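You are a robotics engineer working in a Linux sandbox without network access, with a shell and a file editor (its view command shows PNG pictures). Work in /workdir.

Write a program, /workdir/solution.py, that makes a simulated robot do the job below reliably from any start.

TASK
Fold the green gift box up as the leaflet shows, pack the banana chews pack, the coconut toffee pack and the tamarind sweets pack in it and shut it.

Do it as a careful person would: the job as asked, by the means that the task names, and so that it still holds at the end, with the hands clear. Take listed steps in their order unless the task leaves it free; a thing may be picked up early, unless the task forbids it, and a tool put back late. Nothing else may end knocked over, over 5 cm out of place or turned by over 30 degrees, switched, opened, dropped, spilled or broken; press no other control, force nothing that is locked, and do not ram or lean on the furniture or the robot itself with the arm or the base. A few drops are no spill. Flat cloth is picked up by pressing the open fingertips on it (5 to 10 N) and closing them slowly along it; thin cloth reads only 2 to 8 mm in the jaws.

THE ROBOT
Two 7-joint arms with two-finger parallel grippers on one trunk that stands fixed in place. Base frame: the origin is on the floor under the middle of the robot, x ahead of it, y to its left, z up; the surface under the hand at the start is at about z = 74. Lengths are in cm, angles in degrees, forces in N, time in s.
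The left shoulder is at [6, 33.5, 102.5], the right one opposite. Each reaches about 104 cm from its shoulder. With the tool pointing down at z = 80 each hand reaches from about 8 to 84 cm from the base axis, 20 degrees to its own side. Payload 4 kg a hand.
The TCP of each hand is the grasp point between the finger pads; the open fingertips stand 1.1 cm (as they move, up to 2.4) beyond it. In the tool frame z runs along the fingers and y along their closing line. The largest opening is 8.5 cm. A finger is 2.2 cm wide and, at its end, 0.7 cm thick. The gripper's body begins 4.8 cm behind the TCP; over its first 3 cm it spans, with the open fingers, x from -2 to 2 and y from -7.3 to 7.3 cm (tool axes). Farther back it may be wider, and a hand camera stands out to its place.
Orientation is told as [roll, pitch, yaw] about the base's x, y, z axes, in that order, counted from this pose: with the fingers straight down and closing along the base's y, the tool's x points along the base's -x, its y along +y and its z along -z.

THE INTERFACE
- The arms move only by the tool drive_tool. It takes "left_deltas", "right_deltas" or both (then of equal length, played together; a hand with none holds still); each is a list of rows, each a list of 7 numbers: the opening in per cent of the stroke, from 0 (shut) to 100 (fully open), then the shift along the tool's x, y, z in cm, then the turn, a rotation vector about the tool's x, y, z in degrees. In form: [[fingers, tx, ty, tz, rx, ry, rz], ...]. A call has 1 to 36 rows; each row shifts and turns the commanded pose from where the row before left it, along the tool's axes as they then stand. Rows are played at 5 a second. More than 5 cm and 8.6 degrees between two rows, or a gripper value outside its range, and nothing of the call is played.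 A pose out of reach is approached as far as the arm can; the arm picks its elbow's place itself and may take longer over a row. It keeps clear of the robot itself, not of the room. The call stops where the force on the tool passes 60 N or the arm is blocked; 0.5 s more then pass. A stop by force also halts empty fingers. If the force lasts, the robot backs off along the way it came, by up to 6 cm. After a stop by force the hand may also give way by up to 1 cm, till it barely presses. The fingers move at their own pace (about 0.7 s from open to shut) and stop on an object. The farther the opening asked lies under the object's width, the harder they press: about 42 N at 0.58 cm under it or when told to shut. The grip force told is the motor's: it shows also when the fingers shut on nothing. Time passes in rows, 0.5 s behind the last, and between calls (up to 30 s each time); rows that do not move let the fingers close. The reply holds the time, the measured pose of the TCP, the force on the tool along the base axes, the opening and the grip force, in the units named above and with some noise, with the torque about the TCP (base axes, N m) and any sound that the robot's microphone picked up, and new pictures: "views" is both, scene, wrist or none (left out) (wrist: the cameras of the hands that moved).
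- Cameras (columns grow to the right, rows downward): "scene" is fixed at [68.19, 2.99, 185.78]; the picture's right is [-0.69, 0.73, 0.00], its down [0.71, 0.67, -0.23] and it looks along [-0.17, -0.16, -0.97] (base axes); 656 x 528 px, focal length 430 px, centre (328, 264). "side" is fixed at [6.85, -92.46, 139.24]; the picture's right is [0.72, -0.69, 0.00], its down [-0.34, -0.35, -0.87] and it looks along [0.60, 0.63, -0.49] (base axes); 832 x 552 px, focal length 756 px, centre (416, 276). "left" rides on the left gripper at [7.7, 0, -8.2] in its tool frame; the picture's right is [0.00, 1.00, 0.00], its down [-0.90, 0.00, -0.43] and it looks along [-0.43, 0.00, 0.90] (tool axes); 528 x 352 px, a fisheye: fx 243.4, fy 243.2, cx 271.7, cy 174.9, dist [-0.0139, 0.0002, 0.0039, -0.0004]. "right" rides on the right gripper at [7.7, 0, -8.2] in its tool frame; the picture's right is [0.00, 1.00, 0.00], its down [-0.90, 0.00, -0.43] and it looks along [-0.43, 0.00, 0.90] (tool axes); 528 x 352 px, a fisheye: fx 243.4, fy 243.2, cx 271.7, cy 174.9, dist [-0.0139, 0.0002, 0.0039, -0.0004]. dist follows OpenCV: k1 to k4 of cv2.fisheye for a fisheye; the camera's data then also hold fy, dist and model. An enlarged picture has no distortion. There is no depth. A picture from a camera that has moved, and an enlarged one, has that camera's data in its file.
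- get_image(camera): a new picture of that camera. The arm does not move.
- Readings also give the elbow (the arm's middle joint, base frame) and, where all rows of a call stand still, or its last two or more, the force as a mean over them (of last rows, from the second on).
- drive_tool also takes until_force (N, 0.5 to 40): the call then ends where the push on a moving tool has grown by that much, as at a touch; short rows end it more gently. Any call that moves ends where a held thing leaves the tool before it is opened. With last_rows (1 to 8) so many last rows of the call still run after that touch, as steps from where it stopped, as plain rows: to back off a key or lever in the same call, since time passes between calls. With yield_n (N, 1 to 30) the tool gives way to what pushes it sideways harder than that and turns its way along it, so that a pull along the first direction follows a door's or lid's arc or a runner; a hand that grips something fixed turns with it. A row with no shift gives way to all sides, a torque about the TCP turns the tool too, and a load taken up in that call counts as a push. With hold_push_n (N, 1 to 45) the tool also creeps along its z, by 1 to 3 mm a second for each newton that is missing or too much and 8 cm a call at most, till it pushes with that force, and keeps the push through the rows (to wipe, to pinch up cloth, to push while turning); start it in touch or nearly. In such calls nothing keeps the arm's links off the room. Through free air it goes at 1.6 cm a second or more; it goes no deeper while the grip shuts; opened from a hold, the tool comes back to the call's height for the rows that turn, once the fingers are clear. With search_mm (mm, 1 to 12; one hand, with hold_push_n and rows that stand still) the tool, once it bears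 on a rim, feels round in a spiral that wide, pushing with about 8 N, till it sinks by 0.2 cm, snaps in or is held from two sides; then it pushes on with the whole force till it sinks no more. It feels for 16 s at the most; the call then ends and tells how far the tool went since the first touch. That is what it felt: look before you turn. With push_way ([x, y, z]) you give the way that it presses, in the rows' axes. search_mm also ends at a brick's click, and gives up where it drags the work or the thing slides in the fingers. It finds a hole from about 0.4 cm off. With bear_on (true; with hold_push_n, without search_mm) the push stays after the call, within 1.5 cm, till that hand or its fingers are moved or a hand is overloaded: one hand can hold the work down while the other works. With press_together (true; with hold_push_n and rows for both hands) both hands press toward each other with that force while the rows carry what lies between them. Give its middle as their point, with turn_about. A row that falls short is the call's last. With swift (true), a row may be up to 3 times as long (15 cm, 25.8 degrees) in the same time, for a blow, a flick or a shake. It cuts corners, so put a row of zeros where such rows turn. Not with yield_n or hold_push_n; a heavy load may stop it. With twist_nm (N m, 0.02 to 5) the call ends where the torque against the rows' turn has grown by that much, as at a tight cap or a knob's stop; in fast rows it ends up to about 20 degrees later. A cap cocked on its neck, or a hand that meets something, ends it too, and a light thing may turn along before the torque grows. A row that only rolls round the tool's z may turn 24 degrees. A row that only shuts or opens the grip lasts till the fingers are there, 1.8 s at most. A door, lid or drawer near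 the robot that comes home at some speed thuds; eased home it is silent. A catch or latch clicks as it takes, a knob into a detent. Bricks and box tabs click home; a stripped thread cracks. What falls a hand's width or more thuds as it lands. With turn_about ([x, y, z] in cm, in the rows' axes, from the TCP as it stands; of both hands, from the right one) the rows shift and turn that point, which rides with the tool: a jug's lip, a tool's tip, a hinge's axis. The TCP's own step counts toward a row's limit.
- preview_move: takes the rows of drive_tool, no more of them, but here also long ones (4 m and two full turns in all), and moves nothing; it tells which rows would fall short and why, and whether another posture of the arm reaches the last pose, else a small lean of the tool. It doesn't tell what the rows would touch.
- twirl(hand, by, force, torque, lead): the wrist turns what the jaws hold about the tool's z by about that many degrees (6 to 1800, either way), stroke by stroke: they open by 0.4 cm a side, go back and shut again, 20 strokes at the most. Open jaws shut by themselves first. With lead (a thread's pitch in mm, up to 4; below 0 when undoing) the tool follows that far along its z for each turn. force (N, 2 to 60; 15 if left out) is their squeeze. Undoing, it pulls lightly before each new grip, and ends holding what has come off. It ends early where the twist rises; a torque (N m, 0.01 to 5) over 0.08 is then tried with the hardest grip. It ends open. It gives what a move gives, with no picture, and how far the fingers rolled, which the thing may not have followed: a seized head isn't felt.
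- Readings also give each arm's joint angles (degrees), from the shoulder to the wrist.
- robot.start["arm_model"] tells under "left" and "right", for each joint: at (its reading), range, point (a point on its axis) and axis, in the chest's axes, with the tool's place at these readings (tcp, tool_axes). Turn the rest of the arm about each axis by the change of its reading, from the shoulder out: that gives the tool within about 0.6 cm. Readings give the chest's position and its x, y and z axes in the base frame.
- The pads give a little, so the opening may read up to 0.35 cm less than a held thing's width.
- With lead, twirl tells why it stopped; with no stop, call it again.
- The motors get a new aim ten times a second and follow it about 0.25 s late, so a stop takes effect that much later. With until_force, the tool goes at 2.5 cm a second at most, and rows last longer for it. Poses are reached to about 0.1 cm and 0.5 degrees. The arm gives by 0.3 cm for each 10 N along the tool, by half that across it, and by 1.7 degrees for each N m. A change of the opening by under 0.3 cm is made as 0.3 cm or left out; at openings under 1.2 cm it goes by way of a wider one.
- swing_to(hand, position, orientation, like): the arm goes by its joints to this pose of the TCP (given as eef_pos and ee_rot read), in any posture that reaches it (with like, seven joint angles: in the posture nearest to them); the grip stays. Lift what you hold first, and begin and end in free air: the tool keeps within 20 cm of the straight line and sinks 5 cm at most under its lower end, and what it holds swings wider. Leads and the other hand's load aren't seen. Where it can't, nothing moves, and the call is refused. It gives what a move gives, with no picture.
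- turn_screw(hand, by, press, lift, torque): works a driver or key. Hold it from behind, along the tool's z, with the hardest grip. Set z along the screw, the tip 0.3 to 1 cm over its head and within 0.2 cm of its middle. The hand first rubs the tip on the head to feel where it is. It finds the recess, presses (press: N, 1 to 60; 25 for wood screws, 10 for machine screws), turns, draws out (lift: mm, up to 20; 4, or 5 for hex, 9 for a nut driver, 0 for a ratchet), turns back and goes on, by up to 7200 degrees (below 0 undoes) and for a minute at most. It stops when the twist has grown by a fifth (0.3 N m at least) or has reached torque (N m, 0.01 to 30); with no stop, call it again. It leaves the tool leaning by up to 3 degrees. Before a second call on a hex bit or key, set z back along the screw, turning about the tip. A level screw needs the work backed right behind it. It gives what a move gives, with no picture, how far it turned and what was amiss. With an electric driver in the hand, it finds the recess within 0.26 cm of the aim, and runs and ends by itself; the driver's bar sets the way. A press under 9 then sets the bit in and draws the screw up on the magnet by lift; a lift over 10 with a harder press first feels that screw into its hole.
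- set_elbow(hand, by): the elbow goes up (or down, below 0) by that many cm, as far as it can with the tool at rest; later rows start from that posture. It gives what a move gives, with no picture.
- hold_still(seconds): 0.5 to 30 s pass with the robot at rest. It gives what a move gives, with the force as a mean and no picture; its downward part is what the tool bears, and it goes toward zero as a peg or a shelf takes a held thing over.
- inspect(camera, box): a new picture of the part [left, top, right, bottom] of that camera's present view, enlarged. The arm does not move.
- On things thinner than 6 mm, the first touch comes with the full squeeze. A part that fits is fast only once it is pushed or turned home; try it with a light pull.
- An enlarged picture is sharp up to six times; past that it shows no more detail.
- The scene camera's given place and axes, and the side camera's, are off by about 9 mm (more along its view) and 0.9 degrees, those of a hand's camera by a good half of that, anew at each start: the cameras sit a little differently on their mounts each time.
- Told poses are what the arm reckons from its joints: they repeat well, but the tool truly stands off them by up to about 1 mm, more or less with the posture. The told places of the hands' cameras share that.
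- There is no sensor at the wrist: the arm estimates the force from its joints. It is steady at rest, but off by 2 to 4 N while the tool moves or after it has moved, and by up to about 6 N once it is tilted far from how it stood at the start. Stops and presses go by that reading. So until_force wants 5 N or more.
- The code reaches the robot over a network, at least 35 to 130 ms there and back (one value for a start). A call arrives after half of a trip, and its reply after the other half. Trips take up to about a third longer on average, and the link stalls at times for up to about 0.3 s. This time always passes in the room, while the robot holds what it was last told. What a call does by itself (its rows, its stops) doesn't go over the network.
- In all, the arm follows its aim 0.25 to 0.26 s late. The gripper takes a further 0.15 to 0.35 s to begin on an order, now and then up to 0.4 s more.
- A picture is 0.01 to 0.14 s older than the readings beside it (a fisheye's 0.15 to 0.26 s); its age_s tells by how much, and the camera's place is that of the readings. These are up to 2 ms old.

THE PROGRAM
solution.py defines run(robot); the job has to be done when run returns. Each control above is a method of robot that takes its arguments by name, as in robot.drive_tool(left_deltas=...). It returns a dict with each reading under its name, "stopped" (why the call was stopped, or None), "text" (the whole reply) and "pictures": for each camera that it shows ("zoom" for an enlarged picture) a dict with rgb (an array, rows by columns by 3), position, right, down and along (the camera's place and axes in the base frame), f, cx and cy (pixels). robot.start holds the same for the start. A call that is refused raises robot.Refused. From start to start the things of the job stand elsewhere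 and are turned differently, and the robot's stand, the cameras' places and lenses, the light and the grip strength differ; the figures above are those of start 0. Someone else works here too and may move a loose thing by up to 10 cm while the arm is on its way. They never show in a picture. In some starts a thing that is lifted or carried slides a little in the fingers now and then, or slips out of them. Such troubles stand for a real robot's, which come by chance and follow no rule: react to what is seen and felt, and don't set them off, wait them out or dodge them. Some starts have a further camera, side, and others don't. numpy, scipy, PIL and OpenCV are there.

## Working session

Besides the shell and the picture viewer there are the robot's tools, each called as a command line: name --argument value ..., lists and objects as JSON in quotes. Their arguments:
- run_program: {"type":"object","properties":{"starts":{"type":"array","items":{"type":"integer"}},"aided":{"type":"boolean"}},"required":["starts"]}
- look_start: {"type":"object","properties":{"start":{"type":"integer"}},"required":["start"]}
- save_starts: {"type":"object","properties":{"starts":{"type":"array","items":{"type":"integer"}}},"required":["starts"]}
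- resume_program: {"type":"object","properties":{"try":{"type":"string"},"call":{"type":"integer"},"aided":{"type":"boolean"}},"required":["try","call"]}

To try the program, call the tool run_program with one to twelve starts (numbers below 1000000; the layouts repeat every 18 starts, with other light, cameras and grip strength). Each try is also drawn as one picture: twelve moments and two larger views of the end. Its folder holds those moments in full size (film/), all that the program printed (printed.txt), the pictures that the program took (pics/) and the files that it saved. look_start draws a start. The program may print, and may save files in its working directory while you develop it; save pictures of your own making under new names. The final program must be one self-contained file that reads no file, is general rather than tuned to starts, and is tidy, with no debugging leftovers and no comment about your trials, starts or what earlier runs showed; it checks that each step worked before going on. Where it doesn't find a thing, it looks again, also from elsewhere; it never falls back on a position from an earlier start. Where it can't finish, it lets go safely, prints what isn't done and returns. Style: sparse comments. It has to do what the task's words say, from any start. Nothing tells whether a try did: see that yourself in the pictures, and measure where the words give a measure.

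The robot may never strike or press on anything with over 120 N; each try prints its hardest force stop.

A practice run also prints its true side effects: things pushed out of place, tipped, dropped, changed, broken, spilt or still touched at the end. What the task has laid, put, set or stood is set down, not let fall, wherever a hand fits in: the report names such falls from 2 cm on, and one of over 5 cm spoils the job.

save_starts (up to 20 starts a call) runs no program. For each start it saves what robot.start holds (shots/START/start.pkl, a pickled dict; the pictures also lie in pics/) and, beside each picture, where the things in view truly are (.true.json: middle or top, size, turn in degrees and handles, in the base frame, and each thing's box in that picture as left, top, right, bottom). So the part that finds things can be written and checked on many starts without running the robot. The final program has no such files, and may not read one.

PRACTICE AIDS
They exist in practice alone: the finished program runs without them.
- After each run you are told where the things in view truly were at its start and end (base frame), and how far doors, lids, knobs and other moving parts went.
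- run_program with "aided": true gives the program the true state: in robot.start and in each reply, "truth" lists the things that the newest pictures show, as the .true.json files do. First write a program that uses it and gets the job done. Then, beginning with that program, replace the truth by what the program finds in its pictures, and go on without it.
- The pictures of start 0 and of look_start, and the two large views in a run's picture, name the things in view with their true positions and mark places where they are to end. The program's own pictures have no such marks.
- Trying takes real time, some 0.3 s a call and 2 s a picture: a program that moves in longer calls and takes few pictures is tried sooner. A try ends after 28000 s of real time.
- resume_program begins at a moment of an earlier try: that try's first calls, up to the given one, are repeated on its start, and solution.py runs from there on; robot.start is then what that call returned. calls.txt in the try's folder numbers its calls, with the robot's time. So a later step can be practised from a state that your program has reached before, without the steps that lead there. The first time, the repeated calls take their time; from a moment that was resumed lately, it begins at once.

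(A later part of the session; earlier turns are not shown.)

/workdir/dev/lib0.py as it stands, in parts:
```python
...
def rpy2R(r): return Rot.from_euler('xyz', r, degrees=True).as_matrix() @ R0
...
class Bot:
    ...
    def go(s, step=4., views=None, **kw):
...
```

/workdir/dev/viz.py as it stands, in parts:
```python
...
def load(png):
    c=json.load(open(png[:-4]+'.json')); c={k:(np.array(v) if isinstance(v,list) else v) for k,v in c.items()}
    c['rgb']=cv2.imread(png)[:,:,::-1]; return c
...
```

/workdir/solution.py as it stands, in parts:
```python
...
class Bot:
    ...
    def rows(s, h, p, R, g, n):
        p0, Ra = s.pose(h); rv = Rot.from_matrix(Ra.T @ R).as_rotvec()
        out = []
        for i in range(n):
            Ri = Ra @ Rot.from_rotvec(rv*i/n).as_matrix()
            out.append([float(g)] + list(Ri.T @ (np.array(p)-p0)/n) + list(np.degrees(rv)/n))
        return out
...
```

View /workdir/tmp/o.png

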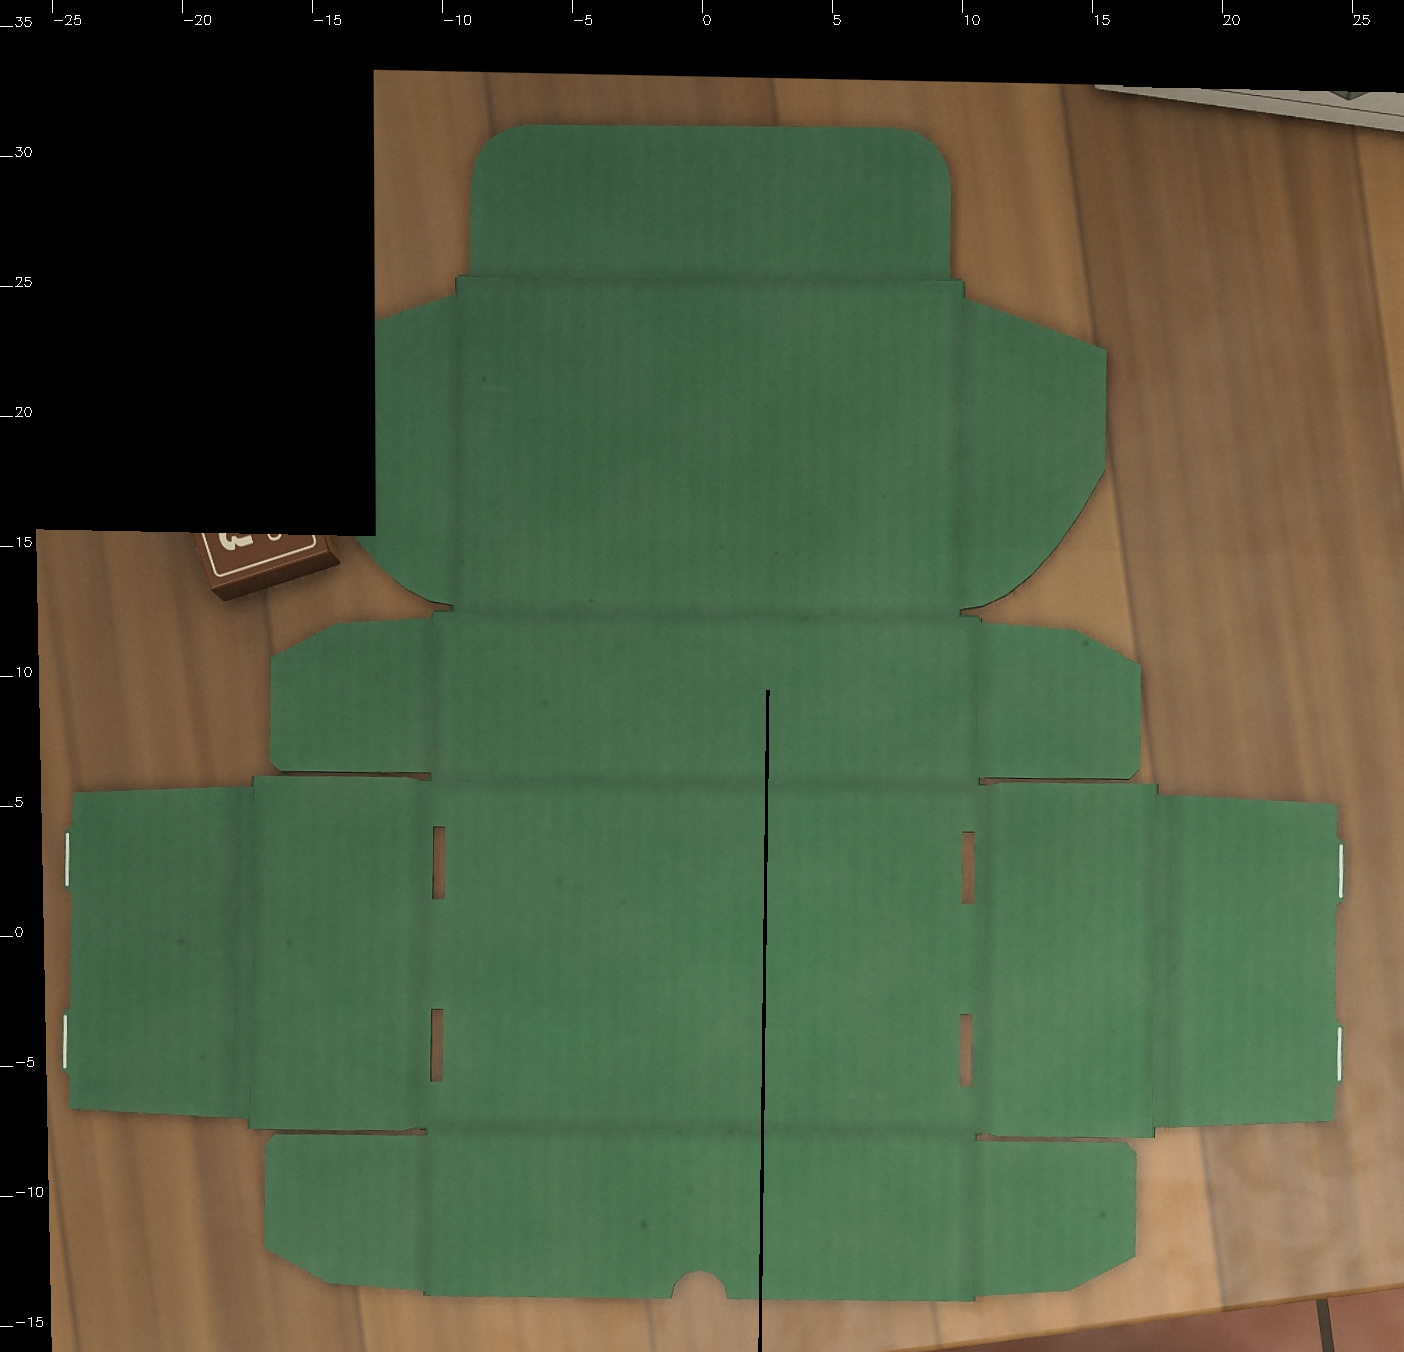

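View /workdir/tmp/l.png

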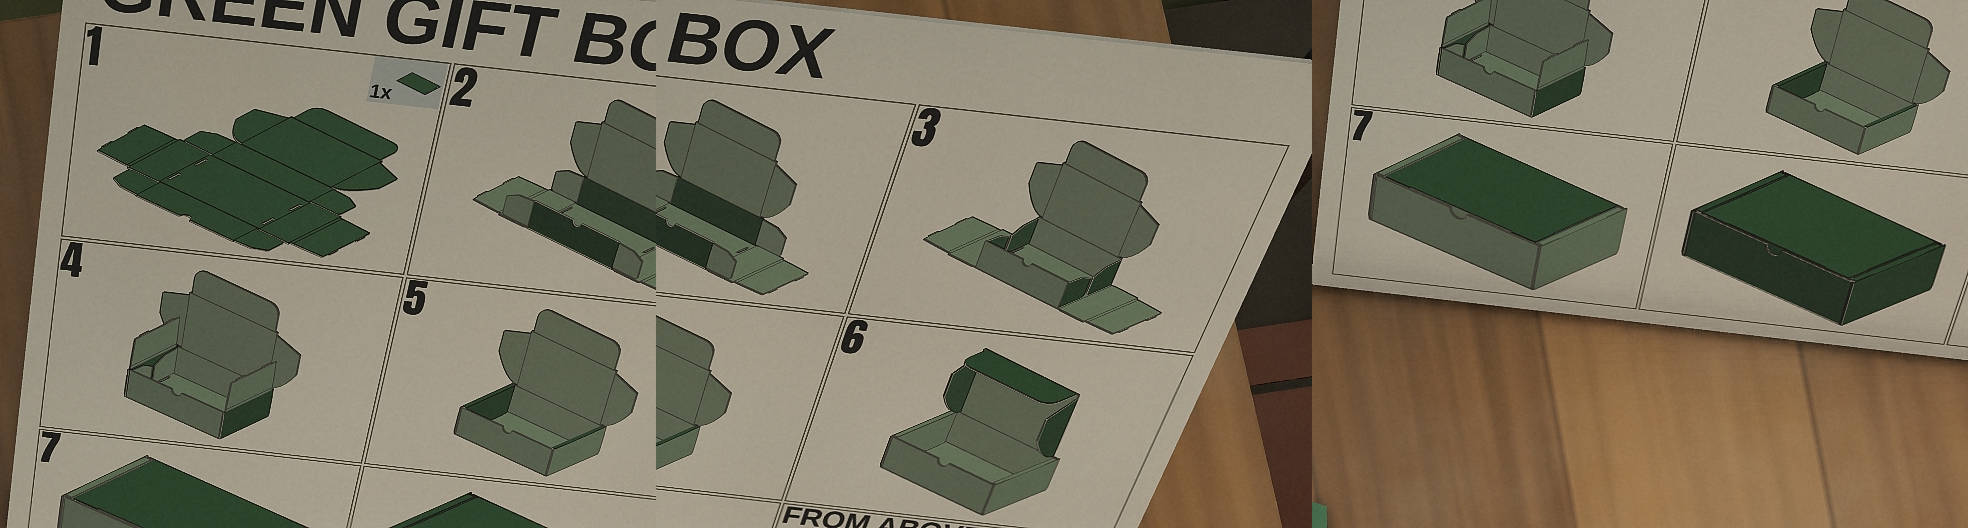

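View /workdir/runs/002_start1/pics/019_side.png

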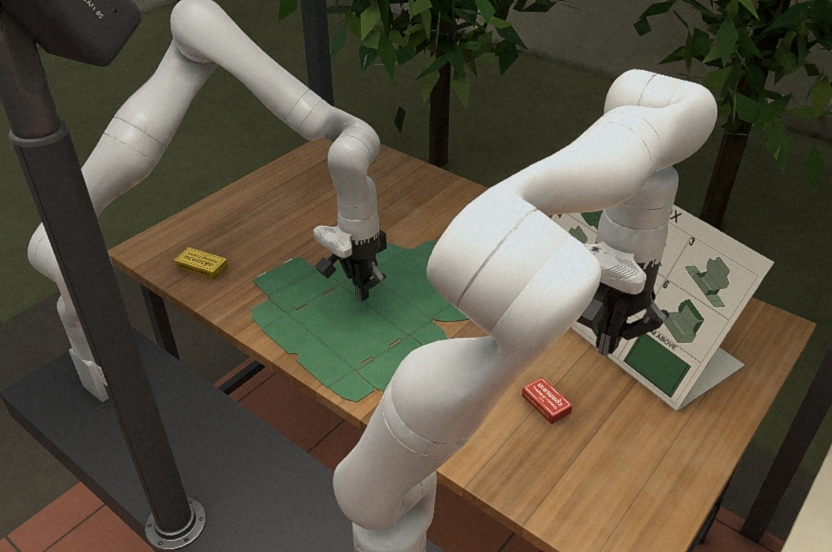

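```bash
cd /workdir; cat > dev/e2.py <<'EOF'
import time
def show(b, tag, hs=('left','right')):
    o=b.o
    print(tag, 't', o['time'], o['stopped'], *[f"| {h[0]} {o[h+'_eef_pos']} {o[h+'_ee_rot']} F{o[h+'_contact_force']} w{o[h+'_gripper_width']}" for h in hs], o.get('sound',''))
def run(robot):
    b = Bot(robot)
    t0=time.time()
    b.go(left=([43,16,82], rpy2R([0,0,0]),0), right=([35,-20,82], rpy2R([0,0,0]),0)); show(b,'above')
    print('truth' in b.o, len(b.o.get('truth',[])))
    b.go(left=([43,16,77.5], rpy2R([0,0,0]),0), right=([35,-20,77.5], rpy2R([0,0,0]),0)); show(b,'near')
    for i in range(8):
        b.o=robot.drive_tool(left_deltas=[[0,0,0,0.2,0,0,0]]+[[0]*7]*2,right_deltas=[[0,0,0,0.2,0,0,0]]+[[0]*7]*2); show(b,'down')
    for i in range(3):
        b.o=robot.drive_tool(left_deltas=[[0]*7]*3); show(b,'left zero')
    b.o=robot.hold_still(seconds=2); show(b,'still')
    for i in range(3):
        b.o=robot.drive_tool(left_deltas=[[0,0,0,-0.1,0,0,0]]+[[0]*7]*2); show(b,'left up .1')
    b.o=robot.drive_tool(right_deltas=[[0,0,0,-2,0,0,0]]); show(b,'r up')
    b.o=robot.drive_tool(right_deltas=[[0,0,0,0.2,0,0,0]]*15, until_force=5); show(b,'r touch')
    print(b.o['text'])
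    b.o=robot.drive_tool(right_deltas=[[0]*7]*3); show(b,'r zero')
    b.o=robot.drive_tool(left_deltas=[[0]*7]*5, hold_push_n=15, bear_on=True); show(b,'bear')
    print(b.o['text'])
    b.o=robot.drive_tool(right_deltas=[[0,0,0,-2,0,0,0]]); show(b,'r up')
    b.o=robot.drive_tool(right_deltas=[[0,0,0,-2,0,0,0]],left_deltas=[[0]*7]); show(b,'r up, l zero')
    print(time.time()-t0)
EOF
cat dev/lib0.py dev/e2.py > solution.py
```

```text
(no output)
```

run_program --starts '[1]' --aided true

```text
start 1: the program ran to its end; ended at 30 s after 23 calls; force stops 0; side effects: gift box is still touched; picture: runs/003_start1/film.png
truly, at the start (base frame, cm): green gift box middle [43.2, 10.0, 74.1], turned -98.0 degrees; banana chews pack middle [37.1, 46.8, 75.1], turned 105.0 degrees; green gift box inside top [43.6, 9.9, 74.3], turned -98.0 degrees; coconut toffee pack middle [64.1, 25.0, 75.1], turned 10.0 degrees; tamarind sweets pack middle [50.2, -31.1, 75.1], turned -107.0 degrees; green gift box right back ear middle [51.0, -4.7, 74.1], turned to 0.0 degrees (shut 90.0, open 0.0); green gift box right lid wing middle [61.1, -4.8, 74.1], turned to 0.0 degrees (shut 90.0, open 0.0); green gift box left wall top middle [45.7, 27.5, 74.1], turned to 0.0 degrees (shut 90.0, open 0.0); green gift box left inner wall middle [46.2, 31.0, 74.1], turned to 0.0 degrees (shut 90.0, open 0.0); green gift box left outer wall middle [45.2, 24.0, 74.1], turned to 0.0 degrees (shut 90.0, open 0.0); green gift box right wall top middle [40.7, -7.5, 74.1], turned to 0.0 degrees (shut 90.0, open 0.0); green gift box right inner wall middle [40.2, -11.0, 74.1], turned to 0.0 degrees (shut 90.0, open 0.0); green gift box right outer wall middle [41.2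, -4.0, 74.1], turned to 0.0 degrees (shut 90.0, open 0.0); green gift box left back ear middle [54.8, 22.0, 74.1], turned to 0.0 degrees (shut 90.0, open 0.0); green gift box left front ear middle [35.4, 24.7, 74.1], turned to -0.0 degrees (shut 90.0, open 0.0); green gift box back wall middle [53.0, 8.6, 74.1], turned to -0.0 degrees (shut 90.0, open 0.0)
truly, at the end (base frame, cm): green gift box middle [43.2, 10.0, 74.1], turned -98.0 degrees; banana chews pack middle [37.1, 46.8, 75.1], turned 105.0 degrees; green gift box inside top [43.6, 9.9, 74.3], turned -98.0 degrees; coconut toffee pack middle [64.1, 25.0, 75.1], turned 10.0 degrees; tamarind sweets pack middle [50.2, -31.1, 75.1], turned -107.0 degrees; green gift box left outer wall middle [45.2, 23.9, 74.1], turned to 0.0 degrees (shut 90.0, open 0.0); green gift box front wall middle [33.4, 11.4, 74.1], turned to 0.0 degrees (shut 90.0, open 0.0); green gift box left front ear middle [35.4, 24.7, 74.2], turned to 0.0 degrees (shut 90.0, open 0.0); green gift box right inner wall middle [40.2, -11.0, 74.2], turned to -0.0 degrees (shut 90.0, open 0.0); green gift box left wall top middle [45.7, 27.5, 74.2], turned to -0.0 degrees (shut 90.0, open 0.0); green gift box back wall middle [53.0, 8.6, 74.1], turned to 0.0 degrees (shut 90.0, open 0.0); green gift box left back ear middle [54.8, 22.0, 74.1], turned to 0.0 degrees (shut 90.0, open 0.0); green gift box right wall top middle [40.7, -7.5, 74.2], turned to -0.0 degrees (shut 90.0, open 0.0); green gift box left inner wall middle [46.2, 31.0, 74.2], turned to -0.0 degrees (shut 90.0, open 0.0); green gift box right outer wall middle [41.2, -4.0, 74.1], turned to 0.0 degrees (shut 90.0, open 0.0); green gift box right front ear middle [31.6, -2.0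, 74.2], turned to 0.0 degrees (shut 90.0, open 0.0)
truly, parts that move: green gift box right back ear turns from 90 (shut) to 0 (open) degrees: 0 at the start, 0 to 0 on the way, 0 at the end; green gift box right lid wing turns from 90 (shut) to 0 (open) degrees: 0 at the start, 0 to 0 on the way, 0 at the end; green gift box left wall top turns from 90 (shut) to 0 (open) degrees: 0 at the start, 0 to 0 on the way, -0 at the end; green gift box left inner wall turns from 90 (shut) to 0 (open) degrees: 0 at the start, 0 to 0 on the way, -0 at the end; green gift box left outer wall turns from 90 (shut) to 0 (open) degrees: 0 at the start, 0 to 0 on the way, 0 at the end; green gift box right wall top turns from 90 (shut) to 0 (open) degrees: 0 at the start, 0 to 0 on the way, -0 at the end; green gift box right inner wall turns from 90 (shut) to 0 (open) degrees: 0 at the start, 0 to 0 on the way, -0 at the end; green gift box right outer wall turns from 90 (shut) to 0 (open) degrees: 0 at the start, 0 to 0 on the way, 0 at the end
] F[1.5, -0.9, 0.0] w0.0 | r [35.01, -20.03, 76.4] [-0.2, 0.3, 0.0] F[-0.8, 1.0, 0.5] w0.0 
time: 25.7
left_eef_pos: [43.09, 15.98, 76.7]
left_ee_rot: [-0.4, -0.2, 0.1]
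left_contact_force: [1.5, -0.9, 0.0]
left_torque: [0.04, 0.38, 0.13]
left_gripper_width: 0.0
left_grip_force: 22.0
left_joint angles: [-6.2, 49.1, -46.6, 113.0, 54.2, 42.4, 106.0]
left_elbow: [37.3, 37.11, 130.4]
right_eef_pos: [35.01, -20.03, 76.4]
right_ee_rot: [-0.2, 0.3, 0.0]
right_contact_force: [-0.8, 1.0, 0.5]
right_torque: [-0.25, -0.15, 0.06]
right_gripper_width: 0.0
right_grip_force: 25.8
right_joint angles: [9.1, 35.6, -20.0, 129.7, 35.3, 20.2, 120.7]
right_elbow: [30.08, -29.7, 136.79]
right joints allow a turn about the tool's z of: [360.0, -90.0]
chest position: [0.0, -0.0, 102.47]
chest axes: [[1.0, 0.0, 0.0], [0.0, 1.0, 0.0], [0.0, 0.0, 1.0]]
stopped in row 9 (right hand): the force on the tool changed by as much as was asked; the commanded pose now lies on the row's line, as far along as the tool got
r zero t 26.9 None | l [43.09, 15.98, 76.7] [-0.4, -0.2, 0.2] F[1.5, -1.1, -0.2] w0.0 | r [35.02, -20.03, 76.4] [-0.2, 0.3, 0.0] F[-0.7, 1.0, 0.2] w0.0 
bear t 28.5 None | l [43.09, 15.98, 76.67] [-0.3, -0.3, 0.2] F[-0.9, 0.7, 13.4] w0.0 | r [35.0, -20.03, 76.41] [-0.2, 0.3, 0.0] F[-0.5, 1.0, 0.0] w0.0 
time: 28.5
left_eef_pos: [43.09, 15.98, 76.67]
left_ee_rot: [-0.3, -0.3, 0.2]
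left_contact_force: [-0.9, 0.7, 13.4]
left_mean force: [-1.24, 0.91, 14.08]
left_still pressing with: 15
left_torque: [0.11, 0.47, 0.14]
left_gripper_width: 0.0
left_grip_force: 21.9
left_joint angles: [-6.1, 49.1, -46.5, 113.0, 54.3, 42.3, 105.9]
left_elbow: [37.31, 37.1, 130.42]
right_eef_pos: [35.0, -20.03, 76.41]
right_ee_rot: [-0.2, 0.3, 0.0]
right_contact_force: [-0.5, 1.0, 0.0]
right_mean force: [-0.56, 0.99, -0.01]
right_torque: [-0.25, -0.15, 0.06]
right_gripper_width: 0.0
right_grip_force: 25.4
right_joint angles: [9.1, 35.6, -20.0, 129.7, 35.3, 20.2, 120.7]
right_elbow: [30.08, -29.7, 136.79]
left joints allow a turn about the tool's z of: [80.0, -360.0]
chest position: [-0.02, -0.0, 102.47]
chest axes: [[1.0, 0.0, 0.0003], [0.0, 1.0, 0.0], [-0.0003, 0.0, 1.0]]
r up t 29.3 None | l [43.09, 15.98, 76.67] [-0.3, -0.3, 0.1] F[-1.6, 0.9, 15.8] w0.0 | r [34.91, -20.01, 78.43] [-0.2, 0.2, 0.0] F[-1.4, -0.2, -1.4] w0.0 
r up, l zero t 30.1 None | l [43.09, 15.97, 76.67] [-0.3, -0.3, 0.1] F[-1.2, 1.3, 15.7] w0.0 | r [35.02, -19.95, 80.42] [-0.2, 0.3, 0.0] F[-0.8, 0.9, -0.5] w0.0 
24.252463340759277
```

```bash
cd /workdir; cat $(ls -d runs/* | tail -1)/printed.txt | cut -c1-260
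```

```text
above t 2.2 None | l [42.97, 16.0, 81.98] [0.2, 0.2, 0.1] F[-0.3, -1.8, -0.4] w0.0 | r [34.99, -20.0, 82.01] [0.2, -0.2, 0.0] F[-0.6, 0.6, -0.8] w0.0 
True 16
near t 3.3 None | l [42.97, 15.94, 77.52] [-0.3, -0.2, 0.1] F[0.4, -0.3, -0.9] w0.0 | r [34.95, -20.01, 77.49] [-0.2, 0.4, 0.0] F[-0.3, 0.0, 0.6] w0.0 
down t 4.5 None | l [43.04, 15.98, 77.36] [-0.4, -0.2, 0.1] F[0.8, 0.0, -1.4] w0.0 | r [34.96, -20.01, 77.27] [-0.2, 0.4, 0.0] F[-0.3, 0.1, -1.5] w0.0 
down t 5.7 None | l [43.02, 15.97, 77.12] [-0.4, -0.2, 0.1] F[1.3, -1.3, -1.9] w0.0 | r [35.0, -19.99, 77.06] [-0.2, 0.4, 0.0] F[-0.4, -0.3, -1.5] w0.0 
down t 6.9 None | l [43.02, 15.98, 76.93] [-0.4, -0.2, 0.1] F[0.3, -1.9, -1.6] w0.0 | r [35.0, -19.99, 76.84] [-0.2, 0.4, 0.0] F[-0.1, -0.6, 0.0] w0.0 
down t 8.1 None | l [43.04, 15.98, 76.73] [-0.4, -0.2, 0.1] F[0.6, -1.7, -1.5] w0.0 | r [35.0, -19.99, 76.63] [-0.2, 0.4, 0.0] F[-2.6, -0.1, -0.6] w0.0 
down t 9.2 None | l [43.08, 15.99, 76.69] [-0.3, -0.3, 0.2] F[1.3, -0.7, 2.2] w0.0 | r [35.0, -20.01, 76.46] [-0.2, 0.4, 0.0] F[-2.3, 0.5, -0.8] w0.0 
down t 10.4 None | l [43.08, 15.99, 76.68] [-0.3, -0.3, 0.1] F[0.0, -0.2, 5.8] w0.0 | r [35.03, -20.0, 76.42] [-0.2, 0.2, 0.0] F[-1.6, -0.2, 2.8] w0.0 
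down t 11.6 None | l [43.08, 15.99, 76.68] [-0.3, -0.3, 0.1] F[-0.7, 0.4, 10.5] w0.0 | r [35.03, -20.0, 76.42] [-0.2, 0.1, 0.0] F[-2.6, -0.7, 6.7] w0.0 
down t 12.8 None | l [43.08, 15.99, 76.67] [-0.3, -0.4, 0.1] F[-1.7, 1.1, 15.1] w0.0 | r [35.03, -20.0, 76.42] [-0.2, 0.1, 0.0] F[-3.3, -1.2, 12.0] w0.0 
left zero t 14.0 None | l [43.08, 15.99, 76.67] [-0.3, -0.4, 0.1] F[-1.7, 1.0, 15.1] w0.0 | r [35.03, -20.0, 76.42] [-0.2, 0.1, 0.0] F[-3.3, -1.2, 12.1] w0.0 
left zero t 15.2 None | l [43.08, 15.99, 76.67] [-0.3, -0.4, 0.1] F[-1.8, 1.2, 15.1] w0.0 | r [35.03, -20.0, 76.42] [-0.2, 0.1, 0.0] F[-3.3, -1.3, 12.0] w0.0 
left zero t 16.4 None | l [43.08, 15.99, 76.67] [-0.3, -0.4, 0.1] F[-1.6, 0.8, 15.1] w0.0 | r [35.03, -20.0, 76.42] [-0.2, 0.1, 0.0] F[-3.3, -1.1, 12.0] w0.0 
still t 19.0 None | l [43.09, 15.99, 76.67] [-0.3, -0.4, 0.1] F[-1.5, 1.0, 15.0] w0.0 | r [35.03, -20.0, 76.42] [-0.2, 0.1, 0.0] F[-3.3, -1.2, 11.8] w0.0 
left up .1 t 20.2 None | l [43.09, 15.99, 76.67] [-0.3, -0.4, 0.1] F[-1.6, 1.0, 15.0] w0.0 | r [35.03, -20.0, 76.42] [-0.2, 0.1, 0.0] F[-3.2, -1.3, 11.7] w0.0 
left up .1 t 21.4 None | l [43.09, 15.99, 76.67] [-0.3, -0.3, 0.1] F[-1.2, 0.7, 13.1] w0.0 | r [35.03, -20.0, 76.42] [-0.2, 0.1, 0.0] F[-3.3, -1.3, 11.8] w0.0 
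left up .1 t 22.6 None | l [43.09, 15.99, 76.68] [-0.3, -0.3, 0.1] F[-0.8, 0.5, 10.7] w0.0 | r [35.03, -20.0, 76.42] [-0.2, 0.1, 0.0] F[-3.4, -1.2, 11.9] w0.0 
r up t 23.3 None | l [43.09, 15.98, 76.68] [-0.3, -0.3, 0.1] F[-1.0, 0.5, 11.0] w0.0 | r [34.96, -19.99, 77.91] [-0.2, 0.2, 0.1] F[-1.3, 0.8, -0.2] w0.0 
r touch t 25.7 stopped in row 9 (right hand): the force on the tool changed by as much as was asked; the commanded pose now lies on the row's line, as far along as the tool got | l [43.09, 15.98, 76.7] [-0.4, -0.2, 0.1] F[1.5, -0.9, 0.0] w0.0 | r [35.01, -20.0
time: 25.7
left_eef_pos: [43.09, 15.98, 76.7]
left_ee_rot: [-0.4, -0.2, 0.1]
left_contact_force: [1.5, -0.9, 0.0]
left_torque: [0.04, 0.38, 0.13]
left_gripper_width: 0.0
left_grip_force: 22.0
left_joint angles: [-6.2, 49.1, -46.6, 113.0, 54.2, 42.4, 106.0]
left_elbow: [37.3, 37.11, 130.4]
right_eef_pos: [35.01, -20.03, 76.4]
right_ee_rot: [-0.2, 0.3, 0.0]
right_contact_force: [-0.8, 1.0, 0.5]
right_torque: [-0.25, -0.15, 0.06]
right_gripper_width: 0.0
right_grip_force: 25.8
right_joint angles: [9.1, 35.6, -20.0, 129.7, 35.3, 20.2, 120.7]
right_elbow: [30.08, -29.7, 136.79]
right joints allow a turn about the tool's z of: [360.0, -90.0]
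chest position: [0.0, -0.0, 102.47]
chest axes: [[1.0, 0.0, 0.0], [0.0, 1.0, 0.0], [0.0, 0.0, 1.0]]
stopped in row 9 (right hand): the force on the tool changed by as much as was asked; the commanded pose now lies on the row's line, as far along as the tool got
r zero t 26.9 None | l [43.09, 15.98, 76.7] [-0.4, -0.2, 0.2] F[1.5, -1.1, -0.2] w0.0 | r [35.02, -20.03, 76.4] [-0.2, 0.3, 0.0] F[-0.7, 1.0, 0.2] w0.0 
bear t 28.5 None | l [43.09, 15.98, 76.67] [-0.3, -0.3, 0.2] F[-0.9, 0.7, 13.4] w0.0 | r [35.0, -20.03, 76.41] [-0.2, 0.3, 0.0] F[-0.5, 1.0, 0.0] w0.0 
time: 28.5
left_eef_pos: [43.09, 15.98, 76.67]
left_ee_rot: [-0.3, -0.3, 0.2]
left_contact_force: [-0.9, 0.7, 13.4]
left_mean force: [-1.24, 0.91, 14.08]
left_still pressing with: 15
left_torque: [0.11, 0.47, 0.14]
left_gripper_width: 0.0
left_grip_force: 21.9
left_joint angles: [-6.1, 49.1, -46.5, 113.0, 54.3, 42.3, 105.9]
left_elbow: [37.31, 37.1, 130.42]
right_eef_pos: [35.0, -20.03, 76.41]
right_ee_rot: [-0.2, 0.3, 0.0]
right_contact_force: [-0.5, 1.0, 0.0]
right_mean force: [-0.56, 0.99, -0.01]
right_torque: [-0.25, -0.15, 0.06]
right_gripper_width: 0.0
right_grip_force: 25.4
right_joint angles: [9.1, 35.6, -20.0, 129.7, 35.3, 20.2, 120.7]
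right_elbow: [30.08, -29.7, 136.79]
left joints allow a turn about the tool's z of: [80.0, -360.0]
chest position: [-0.02, -0.0, 102.47]
chest axes: [[1.0, 0.0, 0.0003], [0.0, 1.0, 0.0], [-0.0003, 0.0, 1.0]]
r up t 29.3 None | l [43.09, 15.98, 76.67] [-0.3, -0.3, 0.1] F[-1.6, 0.9, 15.8] w0.0 | r [34.91, -20.01, 78.43] [-0.2, 0.2, 0.0] F[-1.4, -0.2, -1.4] w0.0 
r up, l zero t 30.1 None | l [43.09, 15.97, 76.67] [-0.3, -0.3, 0.1] F[-1.2, 1.3, 15.7] w0.0 | r [35.02, -19.95, 80.42] [-0.2, 0.3, 0.0] F[-0.8, 0.9, -0.5] w0.0 
24.252463340759277
```

```bash
cd /workdir; cat > dev/lib1.py <<'EOF'
import numpy as np, cv2, pickle, os, sys, glob, time
from scipy.spatial.transform import Rotation as Rot
R0 = np.diag([-1., 1., -1.]); TIP = 2.42; HANDS=('left','right')
def rpy2R(r): return Rot.from_euler('xyz', r, degrees=True).as_matrix() @ R0
def R2rpy(R): return Rot.from_matrix(R @ R0).as_euler('xyz', degrees=True)
def rot(ax, deg):
    ax=np.array(ax,float); return Rot.from_rotvec(ax/np.linalg.norm(ax)*np.radians(deg)).as_matrix()
def sind(a): return np.sin(np.radians(a))
def cosd(a): return np.cos(np.radians(a))
LOG=open('log.txt','w')
def log(*a):
    print(*a,file=LOG); LOG.flush()
def f1(v,n=1): return '['+' '.join(f'{x:.{n}f}' for x in v)+']'
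SHORT={'front wall':'FW','back wall':'BW','lid':'LID','tuck flap':'TK'}
for s_,S_ in (('left','L'),('right','R')):
    for n_,N_ in (('front ear','FE'),('back ear','BE'),('outer wall','O'),('wall top','T'),('inner wall','I'),('lid wing','W')): SHORT[s_+' '+n_]=S_+N_
class Bot:
    def __init__(s, robot):
        s.r = robot; s.o = robot.start; s.n=0; s.x={}
        s.cmd={}; s.sync()
        s.g = {h: min(100, s.o[h+'_gripper_width']/8.5*100) for h in HANDS}
        s.T={}; s.org=np.array([0,0,74.]); s.B=np.eye(3)
        if s.o['time']>0.5 and RESUME:
            st=pickle.load(open(f'/workdir/runs/{RESUME}/states.pkl','rb'))
            k=min(st,key=lambda k:(abs(st[k]['time']-s.o['time']),-k)); d=st[k]
            s.cmd,s.g,s.org,s.B,s.n,s.x=d['cmd'],d['g'],d['org'],d['B'],k,d['x']; log('resumed',k,d['time'],s.o['time'])
        s.states={}; s.take(s.o)
    def sync(s):
        for h in HANDS: s.cmd[h]=s.pose(h)
    def pose(s, h): return np.array(s.o[h+'_eef_pos']), rpy2R(s.o[h+'_ee_rot'])
    def take(s,o):
        for t in o.get('truth',[]): t['t']=s.n; s.T[t['name'].replace('green gift box ','')]=t
    def save(s):
        s.states[s.n]=pickle.loads(pickle.dumps(dict(time=s.o['time'],cmd=s.cmd,g=s.g,org=s.org,B=s.B,x=s.x,T=s.T,o={k:v for k,v in s.o.items() if k not in('pictures','truth')})))
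        pickle.dump(s.states,open('states.pkl','wb'))
    def call(s,name,**kw):
        o=getattr(s.r,name)(**kw); s.n+=1
        if 'left_eef_pos' in o: s.o=o
        s.take(o)
        for l in o['text'].split('\n'):
            if 'sound' in l or 'heard' in l or 'click' in l or 'short' in l or 'stopped' in l: log('   >>',l[:200])
        return o
    def play(s, left=None, right=None, **kw):
        tr={h:t for h,t in (('left',left),('right',right)) if t}
        n=max(len(t) for t in tr.values())
        tr={h:list(t)+[t[-1]]*(n-len(t)) for h,t in tr.items()}
        for i in range(0,n,36):
            a={}
            for h,t in tr.items():
                p,R=s.cmd[h]; rows=[]
                for (q,Q,g) in t[i:i+36]:
                    rows.append([float(g)]+[float(x) for x in R.T@(q-p)]+[float(x) for x in np.degrees(Rot.from_matrix(R.T@Q).as_rotvec())]); p,R=q,Q
                a[h+'_deltas']=rows; s.cmd[h]=(p,R); s.g[h]=g
            s.call('drive_tool',**a,**kw)
            if s.o['stopped'] or 'hold_push_n' in kw:
                if s.o['stopped']: s.sync()
                s.save()
                if s.o['stopped']: return False
            s.save()
        return True
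    def path(s,h,wps,step=3.,ang=7.):
        p,R=s.cmd[h]; out=[]; g0=s.g[h]
        for w in wps:
            q,Q,g=w[:3]; st=w[3] if len(w)>3 else step
            g=g0 if g is None else g
            rv=Rot.from_matrix(R.T@Q).as_rotvec()
            n=max(1,int(np.ceil(np.linalg.norm(q-p)/st-1e-6)),int(np.ceil(np.degrees(np.linalg.norm(rv))/ang)))
            for i in range(1,n+1): out.append((p+(q-p)*i/n,R@Rot.from_rotvec(rv*i/n).as_matrix(),g))
            p,R,g0=q,Q,g
        return out
    def go(s,left=None,right=None,step=3.,**kw):
        return s.play(left=left and s.path('left',left,step),right=right and s.path('right',right,step),**kw)
    # box frame: u right, v to the lid, w up from the table
    def frame(s,c,yaw): s.org=np.array([c[0],c[1],74.]); s.B=rot([0,0,1],yaw)
    def W(s,u,v,w,Rb,g=None,step=None,tip=TIP):
        R=s.B@Rb; p=s.org+s.B@np.array([u,v,w],float)-R[:,2]*tip
        return (p,R,g) if step is None else (p,R,g,step)
    def tip(s,h):
        p,R=s.pose(h); return s.B.T@(p+R[:,2]*TIP-s.org)
    def refit(s):
        t=s.T['green gift box']; c=np.array(t['centre']); a=t['yaw']
        num=0;den=0
        for n,(pu,pv) in {'left outer wall':(-10.83,0),'right outer wall':(10.83,0),'front wall':(0,-6.65),'back wall':(0,6.65)}.items():
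            if n in s.T and s.T[n]['t']==t['t']:
                d=np.array(s.T[n]['pivot'])-c; e=(np.degrees(np.arctan2(d[1],d[0])-np.arctan2(pv,pu))-a+180)%360-180
                num+=e*(pu*pu+pv*pv); den+=pu*pu+pv*pv
        s.frame(c,a+num/(den+150))
    def show(s,tag,hs=HANDS):
        t=s.T.get('green gift box'); bx=''
        if t: bx='box'+f1(s.B.T@(np.array(t['centre'])-s.org))+f" {(t['yaw']-np.degrees(np.arctan2(s.B[1,0],s.B[0,0]))+180)%360-180:.0f} tilt{t['tilt']}"
        an=' '.join(f"{SHORT[n]}{s.T[n]['now']:.0f}" for n in SHORT if n in s.T and s.T[n]['t']==s.n and abs(s.T[n]['now'])>0.5)
        log(f"#{s.n} {tag}:",*[f"{h[0]}{f1(s.tip(h),2)} F{f1(s.B.T@s.o[h+'_contact_force'],0)}" for h in hs],bx,an)
    def zoom(s,cam,u,v,w,half):
        c=s.r.start['pictures'][cam] if cam in s.r.start['pictures'] else s.x[cam]
        d=s.org+s.B@np.array([u,v,w],float)-c['position']; z=d@c['along']
        x=c['cx']+c['f']*(d@c['right'])/z; y=c['cy']+c['f']*(d@c['down'])/z; r=c['f']*half/z
        o=s.call('inspect',camera=cam,box=[int(max(0,x-r*1.3)),int(max(0,y-r)),int(min(2*c['cx'],x+r*1.3)),int(min(2*c['cy'],y+r))]); s.save(); return o
    def keepcams(s):
        for cam,c in s.r.start.get('pictures',{}).items():
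            if cam in('scene','side'): s.x[cam]={k:v for k,v in c.items() if k!='rgb'}
def ori(cam,lean=0,to=None):
    """tool down, camera side toward box direction cam (deg from +u); top of the tool leaning toward direction `to`"""
    x=np.array([cosd(cam),sind(cam),0]); z=np.array([0,0,-1.]); R=np.stack([x,np.cross(z,x),z],1)
    if lean: R=rot([-sind(to),cosd(to),0],lean)@R
    return R
RESUME=None
EOF
cat > dev/e3.py <<'EOF'
def run(robot):
    b = Bot(robot); b.keepcams(); b.refit(); W=b.W
    OL=ori(-110,20,160); OR=ori(-90,0,0)
    b.go(left=[W(-3,3,14,OL,0)],right=[W(12,-14.6,14,OR,0)])
    b.zoom('scene',0,-6,0,14); b.refit()
    b.go(left=[W(-3,3,2,OL,0),W(-3,3,0.0,OL,0,0.5)],right=[W(3,-14.8,4,OR,0),W(3,-14.8,0.3,OR,0,1)]); b.show('down')
    b.go(right=[W(3,-14.8,0.03,OR,0,0.1)]); b.show('down')
    for v in (-14.4,-14.3,-14.2,-14.1):
        b.go(right=[W(3,v,0.03,OR,0,0.1)]); b.show('in')
    L=6.5-0.15
    for a in (3,6,10,15,22,30):
        b.go(right=[W(3,-6.65-L*cosd(a)-1.1,0.03+L*sind(a),OR,0,0.2)]); b.show(f'arc{a}')
    b.zoom('side',0,-6,3,14)
    b.go(right=[W(3,-6.65-L*cosd(30)-1.1-0.25,0.03+L*sind(30),OR,0,0.2)]); b.show('back')
    b.go(right=[W(3,-15,3,OR,0,0.5)]); b.show('off')
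    b.zoom('side',0,-6,3,14)
EOF
cat dev/lib1.py dev/e3.py > solution.py
cat > dev/mont.py <<'EOF'
import sys,glob,cv2,numpy as np,os
run=sorted(glob.glob('/workdir/runs/*'))[-1] if sys.argv[1]=='last' else glob.glob(f'/workdir/runs/{sys.argv[1]}*')[0]
fs=sorted(f for f in glob.glob(run+'/pics/*.png') if not os.path.basename(f).startswith('000'))
if len(sys.argv)>2 and sys.argv[2]!='all': fs=[f for f in fs if any(os.path.basename(f).startswith(k.zfill(3)) for k in sys.argv[2].split(','))]
w=int(sys.argv[3]) if len(sys.argv)>3 else 500; h=int(w*0.76)
ims=[]
for f in fs:
    i=cv2.imread(f); s=min(w/i.shape[1],h/i.shape[0]); i=cv2.resize(i,None,fx=s,fy=s,interpolation=cv2.INTER_AREA)
    o=np.zeros((h,w,3),np.uint8); o[:i.shape[0],:i.shape[1]]=i[:h,:w]; o=(255*(o/255.)**0.75).astype(np.uint8); cv2.putText(o,os.path.basename(f)[:-4],(4,14),0,0.5,(0,255,255)); ims.append(o)
nc=min(len(ims),max(1,1600//w))
while len(ims)%nc: ims.append(np.zeros_like(ims[0]))
cv2.imwrite('/workdir/tmp/m.png',np.vstack([np.hstack(ims[i:i+nc]) for i in range(0,len(ims),nc)]))
print(run,len(fs))
EOF
```

```text
(no output)
```

run_program --starts '[16]' --aided true

```text
start 16: the program ran to its end; ended at 20 s after 18 calls; force stops 0; side effects: gift box is still touched; picture: runs/004_start16/film.png
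truly, at the start (base frame, cm): green gift box middle [52.9, -4.0, 74.1], turned -69.0 degrees; banana chews pack middle [44.2, 39.0, 75.1], turned -81.0 degrees; green gift box inside top [53.2, -3.9, 74.3], turned -69.0 degrees; coconut toffee pack middle [56.3, 27.6, 75.1], turned 3.0 degrees; tamarind sweets pack middle [40.9, -32.8, 75.1], turned -10.0 degrees; green gift box left inner wall middle [45.3, 15.8, 74.1], turned to 0.0 degrees (shut 90.0, open 0.0); green gift box left wall top middle [46.6, 12.5, 74.1], turned to 0.0 degrees (shut 90.0, open 0.0); green gift box front wall middle [43.6, -7.5, 74.1], turned to 0.0 degrees (shut 90.0, open 0.0); green gift box right front ear middle [48.6, -20.1, 74.1], turned to -0.0 degrees (shut 90.0, open 0.0); green gift box left outer wall middle [47.8, 9.2, 74.1], turned to 0.0 degrees (shut 90.0, open 0.0); green gift box left front ear middle [38.9, 5.1, 74.1], turned to -0.0 degrees (shut 90.0, open 0.0); green gift box right outer wall middle [57.9, -17.2, 74.1], turned to 0.0 degrees (shut 90.0, open 0.0); green gift box left back ear middle [57.2, 12.1, 74.1], turned to 0.0 degrees (shut 90.0, open 0.0); green gift box right wall top middle [59.2, -20.5, 74.1], turned to 0.0 degrees (shut 90.0, open 0.0); green gift box right inner wall middle [60.4, -23.8, 74.1], turned to 0.0 degrees (shut 90.0, open 0.0); green gift box back wall middle [62.1, -0.5, 74.1], turned to -0.0 degrees (shut 90.0, open 0.0)
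truly, at the end (base frame, cm): green gift box middle [53.0, -4.1, 74.1], turned -69.0 degrees; banana chews pack middle [44.2, 39.0, 75.1], turned -81.0 degrees; green gift box inside top [53.4, -3.9, 74.3], turned -69.0 degrees; coconut toffee pack middle [56.3, 27.6, 75.1], turned 3.0 degrees; tamarind sweets pack middle [40.9, -32.8, 75.1], turned -10.0 degrees; green gift box front wall middle [43.8, -7.7, 74.2], turned to 0.0 degrees (shut 90.0, open 0.0); green gift box back wall middle [62.3, -0.5, 74.1], turned to 0.0 degrees (shut 90.0, open 0.0); green gift box left outer wall middle [47.9, 9.1, 74.1], turned to 0.0 degrees (shut 90.0, open 0.0); green gift box left back ear middle [57.2, 12.1, 74.2], turned to 0.0 degrees (shut 90.0, open 0.0); green gift box right front ear middle [48.9, -20.2, 74.2], turned to -0.0 degrees (shut 90.0, open 0.0); green gift box left wall top middle [46.6, 12.4, 74.2], turned to -0.0 degrees (shut 90.0, open 0.0); green gift box left front ear middle [39.0, 4.9, 74.2], turned to 0.0 degrees (shut 90.0, open 0.0); green gift box lid middle [71.3, 3.1, 74.1], turned to -0.0 degrees (shut 90.0, open 0.0); green gift box left inner wall middle [45.3, 15.7, 74.2], turned to -0.0 degrees (shut 90.0, open 0.0); green gift box right outer wall middle [58.2, -17.2, 74.1], turned to 0.0 degrees (shut 90.0, open 0.0); green gift box right back ear middle [67.1, -13.1, 74.2], turned to 0.0 degrees (shut 90.0, open 0.0)
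truly, parts that move: green gift box left inner wall turns from 90 (shut) to 0 (open) degrees: 0 at the start, 0 to 0 on the way, -0 at the end; green gift box left wall top turns from 90 (shut) to 0 (open) degrees: 0 at the start, 0 to 0 on the way, -0 at the end; green gift box front wall turns from 90 (shut) to 0 (open) degrees: 0 at the start, 0 to 0 on the way, 0 at the end; green gift box right front ear turns from 90 (shut) to 0 (open) degrees: -0 at the start, -0 to -0 on the way, -0 at the end; green gift box left outer wall turns from 90 (shut) to 0 (open) degrees: 0 at the start, 0 to 0 on the way, 0 at the end; green gift box left front ear turns from 90 (shut) to 0 (open) degrees: -0 at the start, -0 to -0 on the way, 0 at the end; green gift box right outer wall turns from 90 (shut) to 0 (open) degrees: 0 at the start, 0 to 0 on the way, 0 at the end; green gift box left back ear turns from 90 (shut) to 0 (open) degrees: 0 at the start, 0 to 0 on the way, 0 at the end
```

```bash
cd /workdir; cat $(ls -d runs/* | tail -1)/log.txt; python3 dev/mont.py last
```

```text
#3 down: l[-2.93 3.01 0.33] F[0 -1 9] r[2.97 -14.93 0.35] F[-1 0 0] box[0.0 0.0 0.1] 0 tilt0 
#4 down: l[-2.92 3.01 0.33] F[0 -1 8] r[3.00 -14.84 0.01] F[-1 0 -1] box[0.0 0.0 0.1] 0 tilt0 
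#5 in: l[-2.92 3.01 0.33] F[0 -1 9] r[3.04 -14.47 0.10] F[-0 -1 1] box[0.0 0.0 0.1] 0 tilt0 
#6 in: l[-2.92 3.01 0.33] F[1 -1 9] r[2.95 -14.41 0.11] F[0 -1 -0] box[0.0 0.0 0.1] 0 tilt0 
#7 in: l[-2.92 3.02 0.33] F[0 -1 8] r[2.96 -14.33 0.09] F[-0 -1 -0] box[0.0 0.0 0.1] 0 tilt0 
#8 in: l[-2.87 3.08 0.32] F[2 -1 7] r[2.99 -14.23 0.10] F[0 -2 -0] box[0.1 0.1 0.1] 0 tilt0 
#9 arc3: l[-2.86 3.09 0.31] F[1 -1 8] r[3.02 -14.10 0.49] F[-0 1 -2] box[0.1 0.1 0.1] 0 tilt0 
#10 arc6: l[-2.86 3.09 0.31] F[1 -1 8] r[3.00 -14.17 0.75] F[1 -1 -1] box[0.1 0.1 0.1] 0 tilt0 
#11 arc10: l[-2.86 3.09 0.31] F[1 -1 7] r[3.04 -14.11 1.18] F[-1 1 -1] box[0.1 0.1 0.1] 0 tilt0 
#12 arc15: l[-2.86 3.09 0.31] F[1 -1 8] r[3.05 -13.92 1.75] F[-2 -0 -1] box[0.1 0.1 0.1] 0 tilt0 
#13 arc22: l[-2.86 3.09 0.31] F[1 -1 8] r[2.98 -13.67 2.47] F[-2 0 -1] box[0.1 0.1 0.1] 0 tilt0 
#14 arc30: l[-2.86 3.08 0.32] F[1 -1 8] r[3.02 -13.31 3.29] F[-0 -0 -1] box[0.1 0.1 0.1] 0 tilt0 
#16 back: l[-2.86 3.08 0.32] F[2 -1 7] r[2.98 -13.58 3.24] F[-0 0 -1] box[0.1 0.1 0.1] 0 tilt0 
#17 off: l[-2.86 3.08 0.32] F[1 -1 8] r[2.97 -15.06 3.08] F[-1 1 -1] box[0.1 0.1 0.1] 0 tilt0 
/workdir/runs/004_start16 3
```

View /workdir/tmp/m.png

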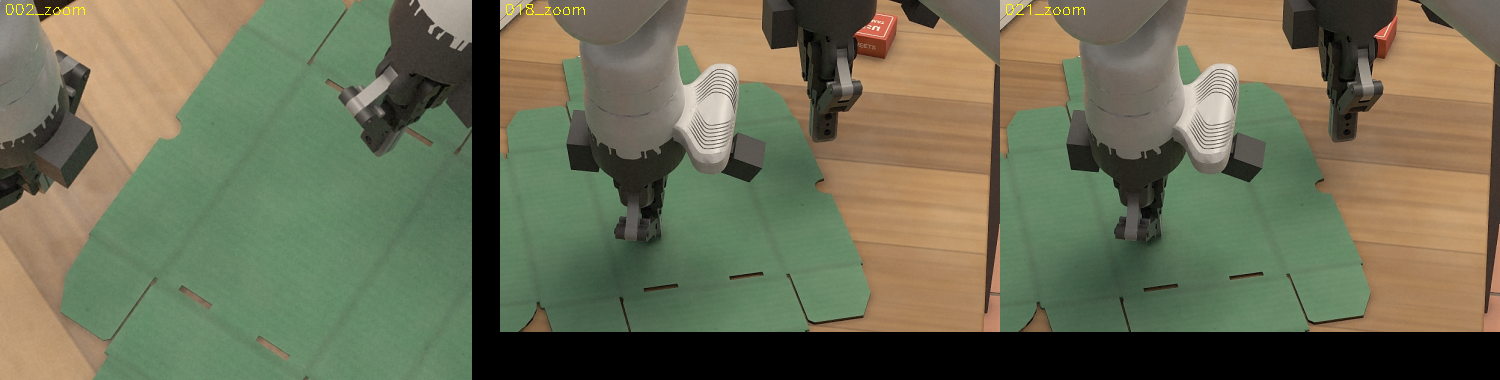

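```bash
cd /workdir; cat > dev/e3.py <<'EOF'
def run(robot):
    b = Bot(robot); b.keepcams(); b.refit(); W=b.W
    OL=ori(-110,20,160); OR=ori(-90,0,0)
    b.go(left=[W(-1,3,14,OL,0)],right=[W(12,-14.6,14,OR,0)])
    b.zoom('scene',0,-6,0,14); b.refit()
    b.go(left=[W(0,3,2,OL,0),W(0,3,-0.2,OL,0,0.5)],right=[W(3,-14.8,4,OR,0),W(3,-14.8,0.3,OR,0,1)]); b.show('down')
    b.go(right=[W(3,-14.8,0.0,OR,0,0.1)]); b.show('down')
    for v in (-14.3,-14.1,-14.0,-13.9,-13.8,-13.7,-13.6):
        b.go(right=[W(3,v,0.0,OR,0,0.1)]); b.show('in')
    L=6.5; v0=-13.6
    for a in (3,6,10,15,22,30):
        b.go(right=[W(3,v0+L*(1-cosd(a)),0.0+L*sind(a),OR,0,0.2)]); b.show(f'arc{a}')
    b.zoom('side',0,-6,3,14)
    b.go(right=[W(3,v0+L*(1-cosd(30))-0.4,0.0+L*sind(30),OR,0,0.2)]); b.show('back')
    b.go(right=[W(3,-15,3,OR,0,0.5)]); b.show('off')
    b.zoom('side',0,-6,3,14)
EOF
cat dev/lib1.py dev/e3.py > solution.py
```

```text
(no output)
```

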